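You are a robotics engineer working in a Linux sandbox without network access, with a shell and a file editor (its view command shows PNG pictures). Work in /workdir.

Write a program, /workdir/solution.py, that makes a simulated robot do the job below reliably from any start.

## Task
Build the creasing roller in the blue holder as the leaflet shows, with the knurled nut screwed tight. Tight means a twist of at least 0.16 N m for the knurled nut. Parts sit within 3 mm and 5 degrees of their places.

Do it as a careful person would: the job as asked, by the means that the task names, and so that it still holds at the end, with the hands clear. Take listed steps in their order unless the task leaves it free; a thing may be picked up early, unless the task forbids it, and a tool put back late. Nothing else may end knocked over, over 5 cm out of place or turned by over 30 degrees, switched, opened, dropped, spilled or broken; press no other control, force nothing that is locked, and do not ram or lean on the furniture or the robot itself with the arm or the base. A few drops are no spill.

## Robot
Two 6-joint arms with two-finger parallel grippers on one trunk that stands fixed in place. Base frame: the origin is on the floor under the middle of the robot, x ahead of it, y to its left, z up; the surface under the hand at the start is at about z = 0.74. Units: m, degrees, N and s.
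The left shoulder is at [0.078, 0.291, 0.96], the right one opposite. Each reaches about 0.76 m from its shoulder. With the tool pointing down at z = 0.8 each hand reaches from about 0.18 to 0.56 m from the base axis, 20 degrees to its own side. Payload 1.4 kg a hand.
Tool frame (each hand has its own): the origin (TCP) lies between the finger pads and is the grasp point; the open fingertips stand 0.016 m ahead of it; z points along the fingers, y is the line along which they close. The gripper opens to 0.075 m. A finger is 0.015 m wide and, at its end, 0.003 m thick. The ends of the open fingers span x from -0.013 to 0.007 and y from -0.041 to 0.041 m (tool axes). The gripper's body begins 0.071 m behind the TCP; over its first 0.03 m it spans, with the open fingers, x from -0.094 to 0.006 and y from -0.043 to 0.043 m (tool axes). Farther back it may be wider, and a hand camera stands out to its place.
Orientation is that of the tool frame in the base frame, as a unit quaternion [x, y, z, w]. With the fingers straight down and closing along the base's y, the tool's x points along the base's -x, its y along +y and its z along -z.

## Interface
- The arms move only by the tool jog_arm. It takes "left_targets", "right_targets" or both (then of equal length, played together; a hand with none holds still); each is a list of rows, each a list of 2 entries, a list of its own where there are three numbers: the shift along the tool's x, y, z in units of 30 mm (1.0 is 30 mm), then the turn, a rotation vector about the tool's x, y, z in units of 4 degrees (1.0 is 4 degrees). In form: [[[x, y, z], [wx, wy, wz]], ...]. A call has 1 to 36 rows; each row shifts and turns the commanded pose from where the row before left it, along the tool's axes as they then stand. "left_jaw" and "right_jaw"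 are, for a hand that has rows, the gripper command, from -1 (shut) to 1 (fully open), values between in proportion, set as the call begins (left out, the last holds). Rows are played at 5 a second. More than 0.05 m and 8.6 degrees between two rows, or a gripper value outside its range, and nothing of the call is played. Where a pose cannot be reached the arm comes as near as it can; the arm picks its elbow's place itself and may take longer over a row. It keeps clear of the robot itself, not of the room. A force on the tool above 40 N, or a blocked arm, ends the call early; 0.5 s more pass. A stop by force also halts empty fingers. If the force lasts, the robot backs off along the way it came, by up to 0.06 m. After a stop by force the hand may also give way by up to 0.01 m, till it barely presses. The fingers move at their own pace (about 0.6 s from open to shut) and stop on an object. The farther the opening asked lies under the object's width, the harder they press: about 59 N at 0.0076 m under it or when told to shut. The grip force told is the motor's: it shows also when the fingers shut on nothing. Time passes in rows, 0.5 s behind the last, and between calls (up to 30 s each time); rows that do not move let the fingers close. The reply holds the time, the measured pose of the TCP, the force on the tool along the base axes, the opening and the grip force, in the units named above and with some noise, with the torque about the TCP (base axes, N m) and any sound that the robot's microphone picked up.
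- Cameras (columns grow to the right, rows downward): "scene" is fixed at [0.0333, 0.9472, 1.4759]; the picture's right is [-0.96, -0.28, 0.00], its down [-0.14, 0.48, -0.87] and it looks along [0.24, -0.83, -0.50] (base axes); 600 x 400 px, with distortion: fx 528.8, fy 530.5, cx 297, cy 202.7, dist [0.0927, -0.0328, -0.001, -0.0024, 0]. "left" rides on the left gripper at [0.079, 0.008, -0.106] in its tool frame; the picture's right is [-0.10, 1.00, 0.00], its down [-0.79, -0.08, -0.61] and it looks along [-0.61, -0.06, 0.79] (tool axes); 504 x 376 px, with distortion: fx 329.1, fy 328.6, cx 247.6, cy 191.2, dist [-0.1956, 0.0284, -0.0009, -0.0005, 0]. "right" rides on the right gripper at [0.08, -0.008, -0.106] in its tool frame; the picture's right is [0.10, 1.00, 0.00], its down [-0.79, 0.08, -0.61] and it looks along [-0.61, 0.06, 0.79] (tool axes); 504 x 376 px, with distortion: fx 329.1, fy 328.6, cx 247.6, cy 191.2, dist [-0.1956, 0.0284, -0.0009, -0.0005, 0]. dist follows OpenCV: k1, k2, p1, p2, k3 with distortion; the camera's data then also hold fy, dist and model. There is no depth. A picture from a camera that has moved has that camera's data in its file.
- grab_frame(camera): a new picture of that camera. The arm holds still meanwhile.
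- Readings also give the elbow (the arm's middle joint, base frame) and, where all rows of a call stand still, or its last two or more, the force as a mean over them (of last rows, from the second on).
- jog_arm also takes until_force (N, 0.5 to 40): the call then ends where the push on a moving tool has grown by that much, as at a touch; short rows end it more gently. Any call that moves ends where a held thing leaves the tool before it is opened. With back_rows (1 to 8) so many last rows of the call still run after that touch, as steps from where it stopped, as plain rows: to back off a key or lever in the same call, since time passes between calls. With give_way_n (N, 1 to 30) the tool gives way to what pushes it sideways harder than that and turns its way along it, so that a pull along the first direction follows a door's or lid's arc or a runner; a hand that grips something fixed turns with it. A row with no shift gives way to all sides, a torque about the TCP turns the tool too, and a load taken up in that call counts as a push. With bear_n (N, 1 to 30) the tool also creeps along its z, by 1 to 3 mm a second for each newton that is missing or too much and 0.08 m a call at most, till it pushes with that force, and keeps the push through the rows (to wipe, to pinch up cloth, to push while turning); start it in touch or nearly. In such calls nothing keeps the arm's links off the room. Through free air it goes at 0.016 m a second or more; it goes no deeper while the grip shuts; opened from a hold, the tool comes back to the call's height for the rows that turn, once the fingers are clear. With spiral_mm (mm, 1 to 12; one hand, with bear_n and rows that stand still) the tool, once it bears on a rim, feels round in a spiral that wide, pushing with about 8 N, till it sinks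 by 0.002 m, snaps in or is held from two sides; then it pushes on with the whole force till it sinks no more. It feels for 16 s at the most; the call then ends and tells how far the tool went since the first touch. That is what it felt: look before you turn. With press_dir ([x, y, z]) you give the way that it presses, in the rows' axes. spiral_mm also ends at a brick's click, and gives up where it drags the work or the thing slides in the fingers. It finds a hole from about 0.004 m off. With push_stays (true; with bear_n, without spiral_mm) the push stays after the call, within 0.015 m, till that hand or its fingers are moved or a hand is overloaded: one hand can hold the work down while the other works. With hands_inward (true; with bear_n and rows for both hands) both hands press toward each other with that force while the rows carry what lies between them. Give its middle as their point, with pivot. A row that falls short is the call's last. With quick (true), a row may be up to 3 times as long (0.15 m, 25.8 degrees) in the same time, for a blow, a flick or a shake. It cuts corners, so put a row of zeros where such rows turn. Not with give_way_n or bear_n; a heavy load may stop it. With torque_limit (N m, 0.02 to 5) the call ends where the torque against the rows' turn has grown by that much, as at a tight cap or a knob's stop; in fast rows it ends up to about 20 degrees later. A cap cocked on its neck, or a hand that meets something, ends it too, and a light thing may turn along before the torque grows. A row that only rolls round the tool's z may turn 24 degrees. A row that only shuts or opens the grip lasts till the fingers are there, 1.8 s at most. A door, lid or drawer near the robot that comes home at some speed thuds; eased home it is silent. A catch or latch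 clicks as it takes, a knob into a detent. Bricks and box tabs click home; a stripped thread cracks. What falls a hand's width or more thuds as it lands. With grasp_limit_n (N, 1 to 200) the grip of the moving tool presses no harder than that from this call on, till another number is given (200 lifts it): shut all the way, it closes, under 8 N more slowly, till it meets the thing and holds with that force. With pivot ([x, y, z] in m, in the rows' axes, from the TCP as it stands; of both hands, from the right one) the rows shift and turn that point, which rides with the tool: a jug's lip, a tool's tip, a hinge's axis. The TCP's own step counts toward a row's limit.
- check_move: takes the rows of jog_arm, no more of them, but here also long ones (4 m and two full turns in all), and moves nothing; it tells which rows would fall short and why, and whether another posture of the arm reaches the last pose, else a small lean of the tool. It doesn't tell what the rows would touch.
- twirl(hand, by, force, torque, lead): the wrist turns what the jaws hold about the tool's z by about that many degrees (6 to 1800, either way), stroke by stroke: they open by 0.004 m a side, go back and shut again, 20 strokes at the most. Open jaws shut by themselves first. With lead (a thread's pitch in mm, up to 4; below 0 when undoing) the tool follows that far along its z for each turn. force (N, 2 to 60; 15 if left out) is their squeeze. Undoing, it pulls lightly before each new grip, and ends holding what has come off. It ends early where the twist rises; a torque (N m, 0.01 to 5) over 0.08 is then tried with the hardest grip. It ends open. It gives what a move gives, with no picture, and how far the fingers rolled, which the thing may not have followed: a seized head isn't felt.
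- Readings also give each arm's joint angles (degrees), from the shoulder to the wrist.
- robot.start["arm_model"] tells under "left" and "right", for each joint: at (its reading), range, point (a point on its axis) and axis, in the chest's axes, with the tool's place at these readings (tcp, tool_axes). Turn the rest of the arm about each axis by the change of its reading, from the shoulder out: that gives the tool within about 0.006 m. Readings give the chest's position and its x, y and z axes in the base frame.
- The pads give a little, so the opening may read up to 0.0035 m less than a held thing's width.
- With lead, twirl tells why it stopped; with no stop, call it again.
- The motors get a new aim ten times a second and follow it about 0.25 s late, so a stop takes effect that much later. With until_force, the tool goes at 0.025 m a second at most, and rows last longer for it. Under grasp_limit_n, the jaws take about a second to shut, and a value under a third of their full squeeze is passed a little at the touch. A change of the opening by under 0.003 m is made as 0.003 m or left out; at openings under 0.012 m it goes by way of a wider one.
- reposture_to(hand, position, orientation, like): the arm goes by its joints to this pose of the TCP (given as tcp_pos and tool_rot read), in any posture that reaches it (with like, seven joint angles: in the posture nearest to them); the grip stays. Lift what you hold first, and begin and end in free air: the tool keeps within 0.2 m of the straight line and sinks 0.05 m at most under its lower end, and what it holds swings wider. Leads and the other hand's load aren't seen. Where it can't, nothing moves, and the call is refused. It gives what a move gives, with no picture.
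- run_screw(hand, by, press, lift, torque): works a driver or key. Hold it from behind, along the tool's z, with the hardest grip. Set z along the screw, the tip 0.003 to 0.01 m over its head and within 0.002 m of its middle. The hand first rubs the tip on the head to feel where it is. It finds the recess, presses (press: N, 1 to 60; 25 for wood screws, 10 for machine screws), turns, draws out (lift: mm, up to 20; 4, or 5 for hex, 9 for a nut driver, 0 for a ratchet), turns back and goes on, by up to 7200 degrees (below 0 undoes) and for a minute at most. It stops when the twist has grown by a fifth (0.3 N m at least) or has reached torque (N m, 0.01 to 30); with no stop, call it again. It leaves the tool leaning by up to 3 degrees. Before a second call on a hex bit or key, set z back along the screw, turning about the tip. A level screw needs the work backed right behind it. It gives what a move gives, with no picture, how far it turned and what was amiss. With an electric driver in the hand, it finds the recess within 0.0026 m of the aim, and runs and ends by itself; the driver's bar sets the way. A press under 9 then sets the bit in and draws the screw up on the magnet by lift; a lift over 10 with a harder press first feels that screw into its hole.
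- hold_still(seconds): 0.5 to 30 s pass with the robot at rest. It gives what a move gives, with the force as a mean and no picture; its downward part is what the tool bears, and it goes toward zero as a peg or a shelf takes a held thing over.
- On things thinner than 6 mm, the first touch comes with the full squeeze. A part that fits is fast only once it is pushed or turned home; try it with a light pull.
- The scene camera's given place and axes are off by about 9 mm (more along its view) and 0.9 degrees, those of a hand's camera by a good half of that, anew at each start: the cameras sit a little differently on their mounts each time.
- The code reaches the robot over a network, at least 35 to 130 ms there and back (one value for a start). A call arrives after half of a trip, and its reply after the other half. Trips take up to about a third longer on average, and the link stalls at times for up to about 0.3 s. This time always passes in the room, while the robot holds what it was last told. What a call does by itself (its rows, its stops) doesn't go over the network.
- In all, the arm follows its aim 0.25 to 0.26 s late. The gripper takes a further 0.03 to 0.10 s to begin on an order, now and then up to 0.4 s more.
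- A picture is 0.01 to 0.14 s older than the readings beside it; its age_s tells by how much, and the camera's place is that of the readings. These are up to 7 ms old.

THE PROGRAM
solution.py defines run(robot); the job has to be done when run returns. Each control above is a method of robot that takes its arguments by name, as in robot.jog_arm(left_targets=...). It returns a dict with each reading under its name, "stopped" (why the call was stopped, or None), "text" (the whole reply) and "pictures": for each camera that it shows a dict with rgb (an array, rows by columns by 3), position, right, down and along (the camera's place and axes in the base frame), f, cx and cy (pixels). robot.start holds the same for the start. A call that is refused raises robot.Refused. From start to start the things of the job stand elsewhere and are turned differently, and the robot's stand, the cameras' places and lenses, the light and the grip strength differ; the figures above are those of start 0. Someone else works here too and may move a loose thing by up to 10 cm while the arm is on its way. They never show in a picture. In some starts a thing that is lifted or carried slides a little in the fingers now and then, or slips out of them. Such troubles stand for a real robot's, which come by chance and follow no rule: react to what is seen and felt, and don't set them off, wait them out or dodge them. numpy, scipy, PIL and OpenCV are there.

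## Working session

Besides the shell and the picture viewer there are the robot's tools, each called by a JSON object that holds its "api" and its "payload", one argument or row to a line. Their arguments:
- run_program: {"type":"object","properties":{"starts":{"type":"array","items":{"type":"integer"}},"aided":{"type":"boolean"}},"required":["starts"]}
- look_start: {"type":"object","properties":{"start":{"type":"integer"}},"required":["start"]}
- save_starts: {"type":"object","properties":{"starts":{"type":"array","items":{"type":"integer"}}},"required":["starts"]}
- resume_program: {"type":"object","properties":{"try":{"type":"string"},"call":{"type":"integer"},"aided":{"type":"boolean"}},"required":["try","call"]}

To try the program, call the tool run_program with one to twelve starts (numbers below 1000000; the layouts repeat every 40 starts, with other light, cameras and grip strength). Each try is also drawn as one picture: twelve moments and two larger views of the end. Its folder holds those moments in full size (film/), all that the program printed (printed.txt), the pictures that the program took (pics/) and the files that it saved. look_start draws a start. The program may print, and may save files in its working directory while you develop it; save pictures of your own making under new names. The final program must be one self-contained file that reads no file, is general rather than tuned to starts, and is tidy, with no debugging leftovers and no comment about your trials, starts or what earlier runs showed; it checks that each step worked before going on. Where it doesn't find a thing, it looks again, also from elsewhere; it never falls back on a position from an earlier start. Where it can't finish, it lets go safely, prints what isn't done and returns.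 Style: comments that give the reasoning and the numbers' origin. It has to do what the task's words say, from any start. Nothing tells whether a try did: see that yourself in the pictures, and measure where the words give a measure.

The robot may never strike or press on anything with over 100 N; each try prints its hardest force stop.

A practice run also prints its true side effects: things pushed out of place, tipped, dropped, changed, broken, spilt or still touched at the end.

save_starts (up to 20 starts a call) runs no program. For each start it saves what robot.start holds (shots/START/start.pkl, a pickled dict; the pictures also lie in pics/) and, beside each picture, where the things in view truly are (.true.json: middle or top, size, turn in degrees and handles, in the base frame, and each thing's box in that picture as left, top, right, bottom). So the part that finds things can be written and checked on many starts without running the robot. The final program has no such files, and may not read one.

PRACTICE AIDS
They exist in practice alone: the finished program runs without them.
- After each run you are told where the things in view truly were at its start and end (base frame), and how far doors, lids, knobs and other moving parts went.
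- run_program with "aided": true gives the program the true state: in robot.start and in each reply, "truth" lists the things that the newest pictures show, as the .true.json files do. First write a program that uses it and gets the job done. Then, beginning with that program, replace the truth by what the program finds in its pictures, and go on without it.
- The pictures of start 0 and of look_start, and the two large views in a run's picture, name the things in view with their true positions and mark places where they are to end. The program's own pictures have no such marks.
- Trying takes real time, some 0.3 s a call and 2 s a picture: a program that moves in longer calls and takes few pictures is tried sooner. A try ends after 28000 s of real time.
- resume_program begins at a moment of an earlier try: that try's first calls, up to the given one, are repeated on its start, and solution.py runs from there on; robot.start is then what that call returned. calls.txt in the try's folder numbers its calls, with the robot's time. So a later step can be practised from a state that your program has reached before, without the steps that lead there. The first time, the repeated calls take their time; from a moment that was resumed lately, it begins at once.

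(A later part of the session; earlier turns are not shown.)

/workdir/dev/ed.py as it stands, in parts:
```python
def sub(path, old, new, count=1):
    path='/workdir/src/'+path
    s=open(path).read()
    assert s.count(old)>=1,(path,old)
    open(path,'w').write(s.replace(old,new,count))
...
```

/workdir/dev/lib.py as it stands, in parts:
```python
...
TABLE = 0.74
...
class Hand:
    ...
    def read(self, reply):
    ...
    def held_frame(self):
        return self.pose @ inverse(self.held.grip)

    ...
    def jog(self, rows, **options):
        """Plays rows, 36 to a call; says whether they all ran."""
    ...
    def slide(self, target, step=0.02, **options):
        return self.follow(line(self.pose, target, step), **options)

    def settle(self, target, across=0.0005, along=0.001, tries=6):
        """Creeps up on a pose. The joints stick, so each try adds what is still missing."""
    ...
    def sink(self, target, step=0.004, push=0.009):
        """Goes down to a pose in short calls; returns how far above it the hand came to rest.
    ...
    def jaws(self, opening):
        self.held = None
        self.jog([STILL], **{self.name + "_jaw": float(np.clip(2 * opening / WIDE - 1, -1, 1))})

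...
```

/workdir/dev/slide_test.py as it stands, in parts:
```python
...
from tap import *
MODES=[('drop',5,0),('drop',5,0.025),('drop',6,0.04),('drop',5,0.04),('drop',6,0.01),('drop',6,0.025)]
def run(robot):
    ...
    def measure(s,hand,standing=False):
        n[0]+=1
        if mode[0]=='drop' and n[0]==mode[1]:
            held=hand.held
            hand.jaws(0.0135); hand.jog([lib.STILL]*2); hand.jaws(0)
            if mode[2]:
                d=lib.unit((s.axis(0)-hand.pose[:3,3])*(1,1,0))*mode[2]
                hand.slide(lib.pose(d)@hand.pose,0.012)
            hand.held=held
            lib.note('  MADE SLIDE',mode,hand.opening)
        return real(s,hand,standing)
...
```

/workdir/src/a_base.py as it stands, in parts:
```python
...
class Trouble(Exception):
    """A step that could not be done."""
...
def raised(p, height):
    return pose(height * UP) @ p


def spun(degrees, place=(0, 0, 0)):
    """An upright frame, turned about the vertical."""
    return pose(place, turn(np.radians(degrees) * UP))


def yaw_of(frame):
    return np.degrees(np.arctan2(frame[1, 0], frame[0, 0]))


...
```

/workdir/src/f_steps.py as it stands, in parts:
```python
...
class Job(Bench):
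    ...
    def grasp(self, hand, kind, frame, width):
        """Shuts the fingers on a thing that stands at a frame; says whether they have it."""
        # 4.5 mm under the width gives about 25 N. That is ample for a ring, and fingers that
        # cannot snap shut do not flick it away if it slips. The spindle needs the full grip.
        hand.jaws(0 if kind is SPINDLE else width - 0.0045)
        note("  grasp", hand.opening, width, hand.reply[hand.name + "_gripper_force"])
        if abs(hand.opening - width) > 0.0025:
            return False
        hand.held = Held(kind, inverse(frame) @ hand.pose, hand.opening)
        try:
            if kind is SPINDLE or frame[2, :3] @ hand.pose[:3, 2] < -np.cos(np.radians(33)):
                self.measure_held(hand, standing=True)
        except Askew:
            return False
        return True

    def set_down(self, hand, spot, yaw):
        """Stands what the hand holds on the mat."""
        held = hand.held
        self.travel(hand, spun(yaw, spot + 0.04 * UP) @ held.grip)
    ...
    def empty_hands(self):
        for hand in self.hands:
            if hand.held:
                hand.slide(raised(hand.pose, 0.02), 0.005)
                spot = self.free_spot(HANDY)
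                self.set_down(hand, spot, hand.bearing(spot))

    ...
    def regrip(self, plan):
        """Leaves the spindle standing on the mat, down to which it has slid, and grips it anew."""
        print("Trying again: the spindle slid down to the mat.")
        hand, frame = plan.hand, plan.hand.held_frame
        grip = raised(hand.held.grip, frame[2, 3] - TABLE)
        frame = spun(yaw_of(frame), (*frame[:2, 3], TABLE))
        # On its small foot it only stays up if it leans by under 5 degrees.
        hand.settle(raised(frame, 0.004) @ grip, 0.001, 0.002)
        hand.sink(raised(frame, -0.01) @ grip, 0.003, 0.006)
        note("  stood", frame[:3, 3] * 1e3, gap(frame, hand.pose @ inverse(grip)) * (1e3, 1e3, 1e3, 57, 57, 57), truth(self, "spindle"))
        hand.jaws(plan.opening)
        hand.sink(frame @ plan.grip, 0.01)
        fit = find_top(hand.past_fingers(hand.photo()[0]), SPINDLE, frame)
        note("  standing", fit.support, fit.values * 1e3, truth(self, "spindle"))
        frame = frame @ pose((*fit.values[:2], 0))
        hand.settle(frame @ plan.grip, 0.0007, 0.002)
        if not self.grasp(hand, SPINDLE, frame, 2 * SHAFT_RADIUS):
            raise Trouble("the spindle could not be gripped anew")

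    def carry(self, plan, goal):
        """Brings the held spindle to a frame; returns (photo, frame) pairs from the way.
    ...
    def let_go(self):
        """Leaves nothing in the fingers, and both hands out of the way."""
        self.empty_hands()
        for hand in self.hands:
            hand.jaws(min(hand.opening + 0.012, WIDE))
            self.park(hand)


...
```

```bash
cd /workdir; python - <<'EOF'
import sys; sys.path.insert(0,'dev')
from ed import *
sub('f_steps.py','''            raise Trouble("the spindle could not be gripped anew")
''','''            raise Trouble("the spindle could not be gripped anew")
        hand.slide(raised(hand.pose, 0.025), 0.004)
''')
sub('f_steps.py','''            except Askew:
                # It takes a slide of over 4 cm to bring the flange to the picture's edge.
                self.regrip(plan)
                continue
            if hand.held_frame[2, 3] < TABLE + 0.006:
                self.regrip(plan)
''','''                grounded = hand.held_frame[2, 3] < TABLE + 0.006
            except Askew:
                # It takes a slide of over 4 cm to bring the flange to the picture's edge.
                grounded = True
            if grounded:
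                self.regrip(plan)
''')
sub('f_steps.py','''        """Leaves nothing in the fingers, and both hands out of the way."""
        self.empty_hands()
''','''        """Leaves nothing in the fingers, and both hands out of the way."""
        with suppress(Slipped):
            self.empty_hands()
''')
s=open('/workdir/dev/slide_test.py').read()
s=s.replace("hand.jaws(0.0135); hand.jog([lib.STILL]*2); hand.jaws(0)","""p=hand.pose; f=hand.held_frame; down=lib.spun(lib.yaw_of(f),(*f[:2,3],lib.TABLE))
            hand.sink(down@held.grip,0.01); hand.settle(down@held.grip); hand.jaws(0.03)
            up=lib.raised(hand.pose,f[2,3]-lib.TABLE); hand.slide(up,0.008); hand.settle(up,0.001,0.002); hand.jaws(0)""")
s=s.replace("MODES=[('drop',5,0),('drop',5,0.025),('drop',6,0.04),('drop',5,0.04),('drop',6,0.01),('drop',6,0.025)]","MODES=[('drop',5,0),('drop',5,0.025),('drop',5,0.04),('drop',5,0.01)]")
open('/workdir/dev/slide_test.py','w').write(s)
EOF
bash dev/build.sh; rm -f /tmp/mode_k; cp dev/slide_test.py solution.py
```

```text
(no output)
```

{"api": "run_program", "payload": {
  "starts": [228,260,204,218,215,207],
  "aided": true
}}

```text
start 228: the program ran to its end; ended at 152 s after 91 calls; force stops 0; side effects: none; picture: runs/053_start228/film.png
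truly, at the start (base frame, m): steel spindle middle [0.533, 0.095, 0.824], turned -81.0 degrees; feed wheel middle [0.326, 0.067, 0.749], turned 170.0 degrees; short spacer middle [0.568, -0.104, 0.748], turned -70.0 degrees; creasing wheel middle [0.464, -0.222, 0.747], turned -176.0 degrees; long spacer middle [0.406, -0.017, 0.756], turned -157.0 degrees; creasing wheel middle [0.332, -0.101, 0.747], turned -172.0 degrees; steel collar middle [0.531, -0.194, 0.746], turned 115.0 degrees; knurled nut middle [0.476, -0.135, 0.747], turned -86.0 degrees; spindle block middle [0.533, 0.095, 0.755], turned -81.0 degrees; gusset envelope right flap middle [0.449, 0.331, 0.741], turned to -0.0 degrees (shut 90.0, open 0.0); gusset envelope right gusset middle [0.449, 0.36, 0.741], turned to -0.0 degrees (shut 90.0, open 0.0); gusset envelope bottom flap middle [0.333, 0.45, 0.741], turned to 0.0 degrees (shut 90.0, open 0.0); gusset envelope bottom gusset middle [0.381, 0.45, 0.741], turned to 0.0 degrees (shut 90.0, open 0.0); gusset envelope middle [0.449, 0.45, 0.741], turned -90.0 degrees
truly, at the end (base frame, m): steel spindle middle [0.459, 0.115, 0.75], turned -19.0 degrees; feed wheel middle [0.326, 0.067, 0.749], turned 170.0 degrees; short spacer middle [0.568, -0.104, 0.748], turned -70.0 degrees; creasing wheel middle [0.464, -0.222, 0.747], turned -176.0 degrees; long spacer middle [0.406, -0.017, 0.756], turned -157.0 degrees; creasing wheel middle [0.332, -0.101, 0.747], turned -172.0 degrees; steel collar middle [0.531, -0.194, 0.746], turned 115.0 degrees; knurled nut middle [0.476, -0.135, 0.747], turned -86.0 degrees; gusset envelope bottom flap middle [0.333, 0.45, 0.741], turned to 0.0 degrees (shut 90.0, open 0.0); gusset envelope bottom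 gusset middle [0.381, 0.45, 0.741], turned to 0.0 degrees (shut 90.0, open 0.0); gusset envelope right gusset middle [0.449, 0.36, 0.741], turned to -0.0 degrees (shut 90.0, open 0.0); gusset envelope right flap middle [0.449, 0.331, 0.741], turned to -0.0 degrees (shut 90.0, open 0.0); gusset envelope middle [0.449, 0.45, 0.741], turned -90.0 degrees; gusset envelope left gusset middle [0.449, 0.54, 0.741], turned to -0.0 degrees (shut 90.0, open 0.0); gusset envelope top gusset middle [0.519, 0.45, 0.741], turned to 0.0 degrees (shut 90.0, open 0.0); gusset envelope top flap middle [0.554, 0.45, 0.741], turned to 0.0 degrees (shut 90.0, open 0.0)
truly, parts that move: gusset envelope right flap turns from 90 (shut) to 0 (open) degrees: -0 at the start, -0 to -0 on the way, -0 at the end; gusset envelope right gusset turns from 90 (shut) to 0 (open) degrees: -0 at the start, -0 to -0 on the way, -0 at the end; gusset envelope bottom flap turns from 90 (shut) to 0 (open) degrees: 0 at the start, 0 to 0 on the way, 0 at the end; gusset envelope bottom gusset turns from 90 (shut) to 0 (open) degrees: 0 at the start, 0 to 0 on the way, 0 at the end; gusset envelope top gusset turns from 90 (shut) to 0 (open) degrees: 0 at the start, 0 to 0 on the way, 0 at the end; gusset envelope top flap turns from 90 (shut) to 0 (open) degrees: 0 at the start, 0 to 0 on the way, 0 at the end; gusset envelope left gusset turns from 90 (shut) to 0 (open) degrees: -0 at the start, -0 to -0 on the way, -0 at the end; gusset envelope left flap turns from 90 (shut) to 0 (open) degrees: -0 at the start, -0 to -0 on the way, -0 at the end
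Trying again: the spindle slid down to the mat.
Could not put the spindle into the holder: the spindle could not be gripped anew.
Not done: put the spindle into the holder; put the feed wheel on; put the short spacer on; put the creasing wheel on; put the long spacer on; put the creasing wheel on; put the steel collar on; put the knurled nut on; screw the nut tight; take the hands away.

start 260: the program ran to its end; ended at 138 s after 74 calls; force stops 1, the hardest at 40 N; side effects: none; picture: runs/053_start260/film.png
truly, at the start (base frame, m): steel spindle middle [0.554, 0.139, 0.824], turned -128.0 degrees; feed wheel middle [0.593, -0.013, 0.749], turned -32.0 degrees; short spacer middle [0.486, -0.24, 0.748], turned 53.0 degrees; creasing wheel middle [0.411, -0.111, 0.747], turned -89.0 degrees; long spacer middle [0.326, 0.117, 0.756], turned 139.0 degrees; creasing wheel middle [0.588, -0.117, 0.747], turned -144.0 degrees; steel collar middle [0.462, -0.358, 0.746], turned 175.0 degrees; knurled nut middle [0.453, 0.097, 0.747], turned 166.0 degrees; spindle block middle [0.554, 0.139, 0.755], turned -128.0 degrees; gusset envelope right flap middle [0.449, 0.331, 0.741], turned to -0.0 degrees (shut 90.0, open 0.0); gusset envelope right gusset middle [0.449, 0.36, 0.741], turned to -0.0 degrees (shut 90.0, open 0.0); gusset envelope bottom flap middle [0.333, 0.45, 0.741], turned to 0.0 degrees (shut 90.0, open 0.0); gusset envelope bottom gusset middle [0.381, 0.45, 0.741], turned to 0.0 degrees (shut 90.0, open 0.0); gusset envelope middle [0.449, 0.45, 0.741], turned -90.0 degrees
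truly, at the end (base frame, m): steel spindle middle [0.601, 0.003, 0.75], turned -122.0 degrees; feed wheel middle [0.587, -0.023, 0.749], turned -30.0 degrees; short spacer middle [0.486, -0.24, 0.748], turned 53.0 degrees; creasing wheel middle [0.411, -0.111, 0.747], turned -89.0 degrees; long spacer middle [0.326, 0.117, 0.756], turned 139.0 degrees; creasing wheel middle [0.588, -0.117, 0.747], turned -144.0 degrees; steel collar middle [0.462, -0.358, 0.746], turned 175.0 degrees; knurled nut middle [0.453, 0.097, 0.747], turned 166.0 degrees; gusset envelope bottom flap middle [0.333, 0.45, 0.741], turned to 0.0 degrees (shut 90.0, open 0.0); gusset envelope bottom gusset middle [0.381, 0.45, 0.741], turned to 0.0 degrees (shut 90.0, open 0.0); gusset envelope right gusset middle [0.449, 0.36, 0.741], turned to -0.0 degrees (shut 90.0, open 0.0); gusset envelope right flap middle [0.449, 0.331, 0.741], turned to -0.0 degrees (shut 90.0, open 0.0); gusset envelope middle [0.449, 0.45, 0.741], turned -90.0 degrees; gusset envelope left gusset middle [0.449, 0.54, 0.741], turned to -0.0 degrees (shut 90.0, open 0.0); gusset envelope left flap middle [0.449, 0.569, 0.741], turned to -0.0 degrees (shut 90.0, open 0.0); gusset envelope top gusset middle [0.519, 0.45, 0.741], turned to 0.0 degrees (shut 90.0, open 0.0)
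truly, parts that move: gusset envelope right flap turns from 90 (shut) to 0 (open) degrees: -0 at the start, -0 to -0 on the way, -0 at the end; gusset envelope right gusset turns from 90 (shut) to 0 (open) degrees: -0 at the start, -0 to -0 on the way, -0 at the end; gusset envelope bottom flap turns from 90 (shut) to 0 (open) degrees: 0 at the start, 0 to 0 on the way, 0 at the end; gusset envelope bottom gusset turns from 90 (shut) to 0 (open) degrees: 0 at the start, 0 to 0 on the way, 0 at the end; gusset envelope top gusset turns from 90 (shut) to 0 (open) degrees: 0 at the start, 0 to 0 on the way, 0 at the end; gusset envelope top flap turns from 90 (shut) to 0 (open) degrees: 0 at the start, 0 to 0 on the way, 0 at the end; gusset envelope tab turns from 90 (shut) to 0 (open) degrees: 0 at the start, 0 to 0 on the way, 0 at the end; gusset envelope left gusset turns from 90 (shut) to 0 (open) degrees: -0 at the start, -0 to -0 on the way, -0 at the end
Trying again: the spindle slid down to the mat.
Could not put the spindle into the holder: the spindle slipped out of the fingers.
Not done: put the spindle into the holder; put the feed wheel on; put the short spacer on; put the creasing wheel on; put the long spacer on; put the creasing wheel on; put the steel collar on; put the knurled nut on; screw the nut tight; take the hands away.

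start 204: the program ran to its end; ended at 128 s after 68 calls; force stops 1, the hardest at 40 N; side effects: none; picture: runs/053_start204/film.png
truly, at the start (base frame, m): steel spindle middle [0.401, 0.296, 0.824], turned -124.0 degrees; feed wheel middle [0.405, 0.202, 0.749], turned -165.0 degrees; short spacer middle [0.494, -0.12, 0.748], turned -178.0 degrees; creasing wheel middle [0.41, -0.223, 0.747], turned -147.0 degrees; long spacer middle [0.506, 0.065, 0.756], turned -69.0 degrees; creasing wheel middle [0.589, 0.117, 0.747], turned -80.0 degrees; steel collar middle [0.545, -0.035, 0.746], turned 174.0 degrees; knurled nut middle [0.3, 0.133, 0.747], turned -86.0 degrees; spindle block middle [0.401, 0.296, 0.755], turned -124.0 degrees; gusset envelope right flap middle [0.399, 0.481, 0.741], turned to -0.0 degrees (shut 90.0, open 0.0); gusset envelope right gusset middle [0.399, 0.51, 0.741], turned to -0.0 degrees (shut 90.0, open 0.0); gusset envelope bottom gusset middle [0.331, 0.6, 0.741], turned to 0.0 degrees (shut 90.0, open 0.0); gusset envelope middle [0.399, 0.6, 0.741], turned -90.0 degrees; gusset envelope bottom flap middle [0.283, 0.6, 0.741], turned to 0.0 degrees (shut 90.0, open 0.0); gusset envelope top gusset middle [0.469, 0.6, 0.741], turned to 0.0 degrees (shut 90.0, open 0.0)
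truly, at the end (base frame, m): steel spindle middle [0.513, 0.206, 0.75], turned -75.0 degrees; feed wheel middle [0.406, 0.202, 0.749], turned -165.0 degrees; short spacer middle [0.494, -0.12, 0.748], turned -178.0 degrees; creasing wheel middle [0.41, -0.223, 0.747], turned -147.0 degrees; long spacer middle [0.506, 0.065, 0.756], turned -69.0 degrees; creasing wheel middle [0.589, 0.117, 0.747], turned -80.0 degrees; steel collar middle [0.545, -0.035, 0.746], turned 174.0 degrees; knurled nut middle [0.3, 0.133, 0.747], turned -86.0 degrees; spindle block middle [0.399, 0.296, 0.755], turned -124.0 degrees; gusset envelope bottom flap middle [0.283, 0.6, 0.741], turned to 0.0 degrees (shut 90.0, open 0.0); gusset envelope bottom gusset middle [0.331, 0.6, 0.741], turned to 0.0 degrees (shut 90.0, open 0.0); gusset envelope middle [0.399, 0.6, 0.741], turned -90.0 degrees; gusset envelope top gusset middle [0.469, 0.6, 0.741], turned to 0.0 degrees (shut 90.0, open 0.0); gusset envelope top flap middle [0.504, 0.6, 0.741], turned to 0.0 degrees (shut 90.0, open 0.0); gusset envelope left gusset middle [0.399, 0.69, 0.741], turned to -0.0 degrees (shut 90.0, open 0.0); gusset envelope left flap middle [0.399, 0.719, 0.741], turned to -0.0 degrees (shut 90.0, open 0.0)
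truly, parts that move: gusset envelope right flap turns from 90 (shut) to 0 (open) degrees: -0 at the start, -0 to -0 on the way, -0 at the end; gusset envelope right gusset turns from 90 (shut) to 0 (open) degrees: -0 at the start, -0 to -0 on the way, -0 at the end; gusset envelope bottom gusset turns from 90 (shut) to 0 (open) degrees: 0 at the start, 0 to 0 on the way, 0 at the end; gusset envelope bottom flap turns from 90 (shut) to 0 (open) degrees: 0 at the start, 0 to 0 on the way, 0 at the end; gusset envelope top gusset turns from 90 (shut) to 0 (open) degrees: 0 at the start, 0 to 0 on the way, 0 at the end; gusset envelope top flap turns from 90 (shut) to 0 (open) degrees: 0 at the start, 0 to 0 on the way, 0 at the end; gusset envelope tab turns from 90 (shut) to 0 (open) degrees: 0 at the start, 0 to 0 on the way, 0 at the end; gusset envelope left gusset turns from 90 (shut) to 0 (open) degrees: -0 at the start, -0 to -0 on the way, -0 at the end
Trying again: the spindle slid down to the mat.
Could not put the spindle into the holder: the spindle slipped out of the fingers.
Not done: put the spindle into the holder; put the feed wheel on; put the short spacer on; put the creasing wheel on; put the long spacer on; put the creasing wheel on; put the steel collar on; put the knurled nut on; screw the nut tight; take the hands away.

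start 218: the program ran to its end; ended at 124 s after 65 calls; force stops 0; side effects: none; picture: runs/053_start218/film.png
truly, at the start (base frame, m): steel spindle middle [0.457, 0.147, 0.824], turned -88.0 degrees; feed wheel middle [0.331, 0.166, 0.749], turned 117.0 degrees; short spacer middle [0.559, -0.152, 0.748], turned -92.0 degrees; creasing wheel middle [0.517, -0.009, 0.747], turned 38.0 degrees; long spacer middle [0.365, 0.243, 0.756], turned -115.0 degrees; creasing wheel middle [0.489, 0.067, 0.747], turned -85.0 degrees; steel collar middle [0.204, -0.006, 0.746], turned 21.0 degrees; knurled nut middle [0.305, 0.049, 0.747], turned 63.0 degrees; spindle block middle [0.457, 0.147, 0.755], turned -88.0 degrees; gusset envelope right flap middle [0.349, 0.381, 0.741], turned to -0.0 degrees (shut 90.0, open 0.0); gusset envelope right gusset middle [0.349, 0.41, 0.741], turned to -0.0 degrees (shut 90.0, open 0.0); gusset envelope middle [0.349, 0.5, 0.741], turned -90.0 degrees; gusset envelope bottom gusset middle [0.281, 0.5, 0.741], turned to 0.0 degrees (shut 90.0, open 0.0); gusset envelope top gusset middle [0.419, 0.5, 0.741], turned to 0.0 degrees (shut 90.0, open 0.0); gusset envelope bottom flap middle [0.233, 0.5, 0.741], turned to 0.0 degrees (shut 90.0, open 0.0); gusset envelope top flap middle [0.455, 0.5, 0.741], turned to 0.0 degrees (shut 90.0, open 0.0)
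truly, at the end (base frame, m): steel spindle middle [0.331, 0.074, 0.75], turned 83.0 degrees; feed wheel middle [0.255, 0.2, 0.749], turned 126.0 degrees; short spacer middle [0.559, -0.152, 0.748], turned -92.0 degrees; creasing wheel middle [0.517, -0.009, 0.747], turned 38.0 degrees; long spacer middle [0.365, 0.243, 0.756], turned -115.0 degrees; creasing wheel middle [0.489, 0.067, 0.747], turned -85.0 degrees; steel collar middle [0.204, -0.006, 0.746], turned 21.0 degrees; knurled nut middle [0.305, 0.049, 0.747], turned 63.0 degrees; gusset envelope right flap middle [0.349, 0.381, 0.741], turned to -0.0 degrees (shut 90.0, open 0.0); gusset envelope right gusset middle [0.349, 0.41, 0.741], turned to -0.0 degrees (shut 90.0, open 0.0); gusset envelope bottom flap middle [0.233, 0.5, 0.741], turned to 0.0 degrees (shut 90.0, open 0.0); gusset envelope bottom gusset middle [0.281, 0.5, 0.741], turned to 0.0 degrees (shut 90.0, open 0.0); gusset envelope middle [0.349, 0.5, 0.741], turned -90.0 degrees; gusset envelope top gusset middle [0.419, 0.5, 0.741], turned to 0.0 degrees (shut 90.0, open 0.0); gusset envelope top flap middle [0.455, 0.5, 0.741], turned to 0.0 degrees (shut 90.0, open 0.0); gusset envelope tab middle [0.492, 0.5, 0.741], turned to 0.0 degrees (shut 90.0, open 0.0)
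truly, parts that move: gusset envelope right flap turns from 90 (shut) to 0 (open) degrees: -0 at the start, -0 to -0 on the way, -0 at the end; gusset envelope right gusset turns from 90 (shut) to 0 (open) degrees: -0 at the start, -0 to -0 on the way, -0 at the end; gusset envelope bottom gusset turns from 90 (shut) to 0 (open) degrees: 0 at the start, 0 to 0 on the way, 0 at the end; gusset envelope top gusset turns from 90 (shut) to 0 (open) degrees: 0 at the start, 0 to 0 on the way, 0 at the end; gusset envelope bottom flap turns from 90 (shut) to 0 (open) degrees: 0 at the start, 0 to 0 on the way, 0 at the end; gusset envelope top flap turns from 90 (shut) to 0 (open) degrees: 0 at the start, 0 to 0 on the way, 0 at the end; gusset envelope tab turns from 90 (shut) to 0 (open) degrees: 0 at the start, 0 to 0 on the way, 0 at the end; gusset envelope left gusset turns from 90 (shut) to 0 (open) degrees: -0 at the start, -0 to -0 on the way, -0 at the end
Trying again: the spindle slid down to the mat.
Could not put the spindle into the holder: the spindle slipped out of the fingers.
Not done: put the spindle into the holder; put the feed wheel on; put the short spacer on; put the creasing wheel on; put the long spacer on; put the creasing wheel on; put the steel collar on; put the knurled nut on; screw the nut tight; take the hands away.

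start 215: the program ran to its end; ended at 181 s after 114 calls; force stops 0; side effects: none; picture: runs/053_start215/film.png
truly, at the start (base frame, m): steel spindle middle [0.468, 0.211, 0.824], turned -102.0 degrees; feed wheel middle [0.455, 0.335, 0.749], turned 152.0 degrees; short spacer middle [0.388, 0.071, 0.748], turned -14.0 degrees; creasing wheel middle [0.647, -0.121, 0.747], turned 176.0 degrees; long spacer middle [0.598, 0.105, 0.756], turned 122.0 degrees; creasing wheel middle [0.515, -0.046, 0.747], turned 107.0 degrees; steel collar middle [0.314, -0.008, 0.746], turned 44.0 degrees; knurled nut middle [0.44, -0.082, 0.747], turned 159.0 degrees; spindle block middle [0.468, 0.211, 0.755], turned -102.0 degrees; gusset envelope right flap middle [0.449, 0.431, 0.741], turned to -0.0 degrees (shut 90.0, open 0.0); gusset envelope right gusset middle [0.449, 0.46, 0.741], turned to -0.0 degrees (shut 90.0, open 0.0); gusset envelope bottom flap middle [0.333, 0.55, 0.741], turned to 0.0 degrees (shut 90.0, open 0.0); gusset envelope bottom gusset middle [0.381, 0.55, 0.741], turned to 0.0 degrees (shut 90.0, open 0.0); gusset envelope middle [0.449, 0.55, 0.741], turned -90.0 degrees; gusset envelope top gusset middle [0.519, 0.55, 0.741], turned to 0.0 degrees (shut 90.0, open 0.0)
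truly, at the end (base frame, m): steel spindle middle [0.487, 0.05, 0.828], turned -90.0 degrees; feed wheel middle [0.455, 0.335, 0.749], turned 152.0 degrees; short spacer middle [0.388, 0.071, 0.748], turned -14.0 degrees; creasing wheel middle [0.647, -0.121, 0.747], turned 176.0 degrees; long spacer middle [0.598, 0.105, 0.756], turned 122.0 degrees; creasing wheel middle [0.515, -0.046, 0.747], turned 107.0 degrees; steel collar middle [0.314, -0.008, 0.746], turned 44.0 degrees; knurled nut middle [0.44, -0.082, 0.747], turned 159.0 degrees; gusset envelope bottom flap middle [0.333, 0.55, 0.741], turned to 0.0 degrees (shut 90.0, open 0.0); gusset envelope right flap middle [0.449, 0.431, 0.741], turned to -0.0 degrees (shut 90.0, open 0.0); gusset envelope right gusset middle [0.449, 0.46, 0.741], turned to -0.0 degrees (shut 90.0, open 0.0); gusset envelope bottom gusset middle [0.381, 0.55, 0.741], turned to 0.0 degrees (shut 90.0, open 0.0); spindle block middle [0.464, 0.212, 0.755], turned -102.0 degrees; gusset envelope middle [0.449, 0.55, 0.741], turned -90.0 degrees; gusset envelope top gusset middle [0.519, 0.55, 0.741], turned to 0.0 degrees (shut 90.0, open 0.0); gusset envelope left gusset middle [0.449, 0.64, 0.741], turned to -0.0 degrees (shut 90.0, open 0.0)
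truly, parts that move: gusset envelope right flap turns from 90 (shut) to 0 (open) degrees: -0 at the start, -0 to -0 on the way, -0 at the end; gusset envelope right gusset turns from 90 (shut) to 0 (open) degrees: -0 at the start, -0 to -0 on the way, -0 at the end; gusset envelope bottom flap turns from 90 (shut) to 0 (open) degrees: 0 at the start, 0 to 0 on the way, 0 at the end; gusset envelope bottom gusset turns from 90 (shut) to 0 (open) degrees: 0 at the start, 0 to 0 on the way, 0 at the end; gusset envelope top gusset turns from 90 (shut) to 0 (open) degrees: 0 at the start, 0 to 0 on the way, 0 at the end; gusset envelope top flap turns from 90 (shut) to 0 (open) degrees: 0 at the start, 0 to 0 on the way, 0 at the end; gusset envelope left gusset turns from 90 (shut) to 0 (open) degrees: -0 at the start, -0 to -0 on the way, -0 at the end
Trying again: the spindle slid down to the mat.
The creasing roller is built and its nut is tight.

start 207: the program ran to its end; ended at 198 s after 126 calls; force stops 0; side effects: none; picture: runs/053_start207/film.png
truly, at the start (base frame, m): steel spindle middle [0.335, 0.133, 0.824], turned -108.0 degrees; feed wheel middle [0.552, 0.072, 0.749], turned -149.0 degrees; short spacer middle [0.477, -0.135, 0.748], turned -80.0 degrees; creasing wheel middle [0.308, -0.095, 0.747], turned 164.0 degrees; long spacer middle [0.498, -0.063, 0.756], turned 84.0 degrees; creasing wheel middle [0.206, -0.231, 0.747], turned -52.0 degrees; steel collar middle [0.308, -0.015, 0.746], turned 39.0 degrees; knurled nut middle [0.244, -0.096, 0.747], turned 1.0 degrees; spindle block middle [0.335, 0.133, 0.755], turned -108.0 degrees; gusset envelope right flap middle [0.349, 0.381, 0.741], turned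 to -0.0 degrees (shut 90.0, open 0.0); gusset envelope right gusset middle [0.349, 0.41, 0.741], turned to -0.0 degrees (shut 90.0, open 0.0); leaflet middle [0.718, -0.066, 0.873], turned -89.0 degrees
truly, at the end (base frame, m): steel spindle middle [0.387, 0.0, 0.828], turned -90.0 degrees; feed wheel middle [0.552, 0.072, 0.749], turned -149.0 degrees; short spacer middle [0.477, -0.135, 0.748], turned -80.0 degrees; creasing wheel middle [0.308, -0.095, 0.747], turned 164.0 degrees; long spacer middle [0.498, -0.063, 0.756], turned 84.0 degrees; creasing wheel middle [0.206, -0.231, 0.747], turned -52.0 degrees; steel collar middle [0.308, -0.015, 0.746], turned 39.0 degrees; knurled nut middle [0.244, -0.096, 0.747], turned 1.0 degrees; gusset envelope right flap middle [0.349, 0.381, 0.741], turned to -0.0 degrees (shut 90.0, open 0.0); gusset envelope right gusset middle [0.349, 0.41, 0.741], turned to -0.0 degrees (shut 90.0, open 0.0); gusset envelope bottom flap middle [0.233, 0.5, 0.741], turned to 0.0 degrees (shut 90.0, open 0.0); gusset envelope bottom gusset middle [0.281, 0.5, 0.741], turned to 0.0 degrees (shut 90.0, open 0.0); gusset envelope middle [0.349, 0.5, 0.741], turned -90.0 degrees; gusset envelope top gusset middle [0.419, 0.5, 0.741], turned to 0.0 degrees (shut 90.0, open 0.0); gusset envelope top flap middle [0.455, 0.5, 0.741], turned to 0.0 degrees (shut 90.0, open 0.0); spindle block middle [0.331, 0.134, 0.755], turned -108.0 degrees
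truly, parts that move: gusset envelope right flap turns from 90 (shut) to 0 (open) degrees: -0 at the start, -0 to -0 on the way, -0 at the end; gusset envelope right gusset turns from 90 (shut) to 0 (open) degrees: -0 at the start, -0 to -0 on the way, -0 at the end; gusset envelope bottom flap turns from 90 (shut) to 0 (open) degrees: 0 at the start, 0 to 0 on the way, 0 at the end; gusset envelope top gusset turns from 90 (shut) to 0 (open) degrees: 0 at the start, 0 to 0 on the way, 0 at the end; gusset envelope top flap turns from 90 (shut) to 0 (open) degrees: 0 at the start, 0 to 0 on the way, 0 at the end; gusset envelope bottom gusset turns from 90 (shut) to 0 (open) degrees: 0 at the start, 0 to 0 on the way, 0 at the end; gusset envelope tab turns from 90 (shut) to 0 (open) degrees: 0 at the start, 0 to 0 on the way, 0 at the end; gusset envelope left gusset turns from 90 (shut) to 0 (open) degrees: -0 at the start, -0 to -0 on the way, -0 at the end
Trying again: the spindle slid down to the mat.
The creasing roller is built and its nut is tight.
```

```bash
cd /workdir; ls; for s in 228 260 204 218 215 207; do echo "=== $s"; grep -v stray runs/053_start$s/notes.txt | sed -n '/MADE/,$p' | head -24 | cut -c1-220; done
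```

```text
dev
pics
runs
shots
solution.py
src
src_v1
src_v2
src_v3
src_v4
src_v5
src_v6
src_v7
start0
v
=== 228
64   MADE SLIDE ('drop', 5, 0.01) 0.0108
65   held [ -0.55  -0.64 -17.76  12.11   0.04] 0.45 at [504.57  73.91 790.67] [([0.51, 0.066, 0.816], 2, -82.0)]
76   stood [504.57  73.91 740.  ] [-0.31  0.4  -0.88 -0.05 -0.13  0.02] [([0.508, 0.068, 0.816], 3, -82.0)]
84   standing 0.175 [ 4.63  2.81 -0.    0.   -0.03] [([0.459, 0.115, 0.75], 94, -19.0)]
88   grasp 0.0 0.012 36.6
=== 260
69   MADE SLIDE ('drop', 5, 0.025) 0.0
70   held [  0.43   0.07 -11.89 -14.07  -0.07] 0.325 at [522.61  91.11 751.79] [([0.601, 0.003, 0.75], 94, -122.0)]
=== 204
63   MADE SLIDE ('drop', 5, 0.025) 0.0
64   held [  0.39   6.04 -21.82  31.22  -0.03] 0.275 at [432.98 185.34 793.55] [([0.513, 0.206, 0.75], 94, -75.0)]
=== 218
60   MADE SLIDE ('drop', 5, 0) 0.0
61   held [  0.38   0.12  24.39 -10.07  -0.01] 0.25 at [340.92 172.49 755.19] [([0.331, 0.074, 0.75], 94, 83.0)]
=== 215
58   MADE SLIDE ('drop', 5, 0) 0.0109
59   held [ -0.34  -1.64 -52.8    1.17   0.02] 0.925 at [471.4  135.95 738.03] [([0.475, 0.135, 0.816], 0, -96.0)]
69   stood [471.4  135.95 740.  ] [ 2.06 -0.88  0.13 -0.28 -0.39  0.03] [([0.475, 0.135, 0.816], 1, -96.0)]
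77   standing 0.875 [ 0.48 -0.77 -0.   -0.   -0.03] [([0.475, 0.134, 0.816], 0, -96.0)]
78   grasp 0.0109 0.012 49.5
79   held [ 0.14 -0.36 -0.23 -0.   -0.01] 0.875 at [470.9  135.21 739.51] [([0.475, 0.134, 0.816], 0, -96.0)]
81   held [-0.04  0.1  -0.   -0.   -0.02] 0.875 at [462.31 138.95 750.81] [([0.469, 0.136, 0.827], 2, -96.0)]
83   held [-0.    0.03 -0.   -0.   -0.01] 0.925 at [461.83 139.1  795.06] [([0.469, 0.136, 0.871], 2, -96.0)]
85   held [ 0.05 -0.01  0.   -0.    0.  ] 0.85 at [475.74  95.31 796.57] [([0.48, 0.093, 0.873], 0, -93.0)]
87   held [ 0.04 -0.03 -0.   -0.   -0.02] 0.8 at [482.71  52.25 788.5 ] [([0.487, 0.05, 0.865], 0, -90.0)]
92   held [ 0.    0.03 -0.   -0.   -0.01] 0.875 at [482.1   52.01 777.34] [([0.486, 0.05, 0.854], 0, -90.0)]
98   aimed [2.06 0.91 7.53]
108   held [-0.    0.07 -0.   -0.   -0.03] 0.9 at [482.34  52.6  751.53] [([0.487, 0.05, 0.828], 0, -90.0)]
111   sits spindle 1.0 1.0 [([0.487, 0.05, 0.828], 0, -90.0)]
111 checkpoint 1 None
111 checkpoint 2 None
111 checkpoint 3 None
111 checkpoint 4 None
111 checkpoint 5 None
111 checkpoint 6 None
111 checkpoint 7 None
111 checkpoint 8 None
111 checkpoint 9 None
114 checkpoint 10 181.2
=== 207
63   MADE SLIDE ('drop', 5, 0.04) 0.0086
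64   held [ -0.13  -0.08 -56.15  -0.95   0.01] 0.8 at [367.39  43.07 737.41] [([0.371, 0.038, 0.817], 6, -96.0)]
74   stood [367.39  43.07 740.  ] [ 1.01 -1.55  3.68 -0.22  0.01  0.21] [([0.369, 0.042, 0.82], 1, -96.0)]
83   standing 0.9 [-1.86  1.12 -0.   -0.   -0.03] [([0.367, 0.043, 0.816], 0, -95.0)]
90   grasp 0.0109 0.012 57.8
91   held [ 0.18  0.86 -0.91 -0.   -0.03] 0.9 at [366.66  43.15 739.27] [([0.367, 0.045, 0.816], 0, -95.0)]
93   held [ 0.03  0.    0.   -0.    0.01] 0.825 at [362.83  45.66 758.56] [([0.364, 0.047, 0.836], 1, -95.0)]
95   held [-0.1   0.08  0.   -0.    0.03] 0.8 at [361.9   45.44 795.52] [([0.364, 0.046, 0.873], 1, -95.0)]
97   held [ 0.03 -0.03  0.   -0.    0.04] 0.875 at [376.24  22.58 794.77] [([0.377, 0.025, 0.872], 0, -93.0)]
99   held [ 0.04  0.08  0.   -0.    0.03] 0.8 at [388.5   -2.3  790.53] [([0.389, -0.001, 0.868], 0, -90.0)]
104   held [ 0.02  0.    0.   -0.    0.05] 0.9 at [385.12  -0.54 775.08] [([0.386, 0.0, 0.852], 1, -89.0)]
110   aimed [-0.29 -0.33  3.09]
120   held [-0.    0.08  0.   -0.    0.03] 0.825 at [387.05  -1.61 751.13] [([0.387, 0.0, 0.828], 0, -90.0)]
123   sits spindle 1.0 1.0 [([0.387, 0.0, 0.828], 0, -90.0)]
123 checkpoint 1 None
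123 checkpoint 2 None
123 checkpoint 3 None
123 checkpoint 4 None
123 checkpoint 5 None
123 checkpoint 6 None
123 checkpoint 7 None
123 checkpoint 8 None
123 checkpoint 9 None
126 checkpoint 10 198.1
```

```bash
cd /workdir; diff -r src_v7 src; cat dev/slide_test.py
```

```text
diff -r src_v7/a_base.py src/a_base.py
120a121,124
> def yaw_of(frame):
>     return np.degrees(np.arctan2(frame[1, 0], frame[0, 0]))
> 
> 
diff -r src_v7/d_motion.py src/d_motion.py
6a7
> LAG = 0.005     # a rising hand trails its command by about so much
diff -r src_v7/f_steps.py src/f_steps.py
7a8
> HOVER = 0.016                   # the spindle's foot is carried so high over the holder's top
123,124c124,126
<                     self.in_block = False
<                     return plan
---
>                     if self.draw(hand):
>                         self.in_block = False
>                         return plan
129c131,163
<     def carry(self, hand, goal):
---
>     def draw(self, hand):
>         """Lifts the spindle; says whether it has left the block, and else sets it down again."""
>         hand.slide(raised(hand.pose, HOLDER_TOP + HOVER + LAG - BLOCK_LEVEL), 0.004)
>         # One that has slid back all the way may even have its flange outside the picture.
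>         with suppress(Askew):
>             self.measure_held(hand)
>             if hand.held_frame[2, 3] > TABLE + BLOCK.height - 0.004:
>                 return True
>         print("Trying again: the spindle slid back into its block.")
>         hand.sink(raised(hand.pose, -FOOT))
>         return False
> 
>     def regrip(self, plan):
>         """Leaves the spindle standing on the mat, down to which it has slid, and grips it anew."""
>         print("Trying again: the spindle slid down to the mat.")
>         hand, frame = plan.hand, plan.hand.held_frame
>         grip = raised(hand.held.grip, frame[2, 3] - TABLE)
>         frame = spun(yaw_of(frame), (*frame[:2, 3], TABLE))
>         # On its small foot it only stays up if it leans by under 5 degrees.
>         hand.settle(raised(frame, 0.004) @ grip, 0.001, 0.002)
>         hand.sink(raised(frame, -0.01) @ grip, 0.003, 0.006)
>         note("  stood", frame[:3, 3] * 1e3, gap(frame, hand.pose @ inverse(grip)) * (1e3, 1e3, 1e3, 57, 57, 57), truth(self, "spindle"))
>         hand.jaws(plan.opening)
>         hand.sink(frame @ plan.grip, 0.01)
>         fit = find_top(hand.past_fingers(hand.photo()[0]), SPINDLE, frame)
>         note("  standing", fit.support, fit.values * 1e3, truth(self, "spindle"))
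>         frame = frame @ pose((*fit.values[:2], 0))
>         hand.settle(frame @ plan.grip, 0.0007, 0.002)
>         if not self.grasp(hand, SPINDLE, frame, 2 * SHAFT_RADIUS):
>             raise Trouble("the spindle could not be gripped anew")
>         hand.slide(raised(hand.pose, 0.025), 0.004)
> 
>     def carry(self, plan, goal):
135c169
<         shots = []
---
>         hand, shots = plan.hand, []
138a173
>                 grounded = hand.held_frame[2, 3] < TABLE + 0.006
140c175,178
<                 hand.slide(raised(hand.pose, 0.008), 0.004)
---
>                 # It takes a slide of over 4 cm to bring the flange to the picture's edge.
>                 grounded = True
>             if grounded:
>                 self.regrip(plan)
145,146c183
<                 # Rising, the hand trails its command by about 5 mm.
<                 hand.slide(raised(hand.pose, missing[2] + 0.005), 0.004)
---
>                 hand.slide(raised(hand.pose, missing[2] + LAG), 0.004)
156,157c193,194
<         hand, held, yaw = plan.hand, plan.hand.held, plan.place
<         source = raised(hand.held_frame, HOLDER_TOP + 0.016 - BLOCK_LEVEL)
---
>         hand, yaw = plan.hand, plan.place
>         source = raised(hand.held_frame, HOLDER_TOP + HOVER - hand.held_frame[2, 3])
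166c203
<                 foot = find_foot(self.carry(hand, source) + self.carry(hand, over(0.016)))
---
>                 foot = find_foot(self.carry(plan, source) + self.carry(plan, over(HOVER)))
169,170c206,207
<             self.carry(hand, over(0.016))
<             hand.sink(over(0.003) @ held.grip)
---
>             self.carry(plan, over(HOVER))
>             hand.sink(over(0.003) @ hand.held.grip)
173c210
<                 hand.settle(over(0.003) @ held.grip, 0.0004, 0.0025)
---
>                 hand.settle(over(0.003) @ hand.held.grip, 0.0004, 0.0025)
175c212
<                 if hand.sink(over(-0.008) @ held.grip, 0.003) > 0.004:
---
>                 if hand.sink(over(-0.008) @ hand.held.grip, 0.003) > 0.004:
178c215
<                 hand.sink(over(-FOOT - 0.001) @ held.grip, 0.005)
---
>                 hand.sink(over(-FOOT - 0.001) @ hand.held.grip, 0.005)
184a222
>         away = over(-FOOT) @ BACK @ hand.held.grip
186c224
<         hand.slide(over(-FOOT) @ BACK @ held.grip, 0.01)
---
>         hand.slide(away, 0.01)
328,329c366
<             frame = hand.pose @ inverse(grip)
<             return np.degrees(np.arctan2(frame[1, 0], frame[0, 0]))
---
>             return yaw_of(hand.pose @ inverse(grip))
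381c418,419
<         self.empty_hands()
---
>         with suppress(Slipped):
>             self.empty_hands()
import sys; sys.path.insert(0,'/workdir/dev')
import lib, numpy as np, os
from tap import *
MODES=[('drop',5,0),('drop',5,0.025),('drop',5,0.04),('drop',5,0.01)]
def run(robot):
    robot=Tap(robot); lib.ROBOT[0]=robot
    lib.Job.stack=lambda s,k: None; lib.Job.screw_nut=lambda s: None
    k=int(open('/tmp/mode_k').read()) if os.path.exists('/tmp/mode_k') else 0
    open('/tmp/mode_k','w').write(str(k+1))
    mode=MODES[k%len(MODES)]
    real=lib.Job.measure_held; draw=lib.Job.draw; n=[0]; first=[True]
    def measure(s,hand,standing=False):
        n[0]+=1
        if mode[0]=='drop' and n[0]==mode[1]:
            held=hand.held
            p=hand.pose; f=hand.held_frame; down=lib.spun(lib.yaw_of(f),(*f[:2,3],lib.TABLE))
            hand.sink(down@held.grip,0.01); hand.settle(down@held.grip); hand.jaws(0.03)
            up=lib.raised(hand.pose,f[2,3]-lib.TABLE); hand.slide(up,0.008); hand.settle(up,0.001,0.002); hand.jaws(0)
            if mode[2]:
                d=lib.unit((s.axis(0)-hand.pose[:3,3])*(1,1,0))*mode[2]
                hand.slide(lib.pose(d)@hand.pose,0.012)
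            hand.held=held
            lib.note('  MADE SLIDE',mode,hand.opening)
        return real(s,hand,standing)
    def draw2(s,hand):
        if mode[0]=='early' and first[0]:
            first[0]=False; held=hand.held
            hand.jaws(0.016); hand.slide(lib.raised(hand.pose,mode[1]+0.004),0.008); hand.jaws(0); hand.held=held
            lib.note('  MADE SLIDE',mode,hand.opening)
            lib.LAG-=mode[1]
            try: return draw(s,hand)
            finally: lib.LAG+=mode[1]
        return draw(s,hand)
    lib.Job.measure_held=measure; lib.Job.draw=draw2
    try: lib.run(robot)
    finally: robot.save()
```

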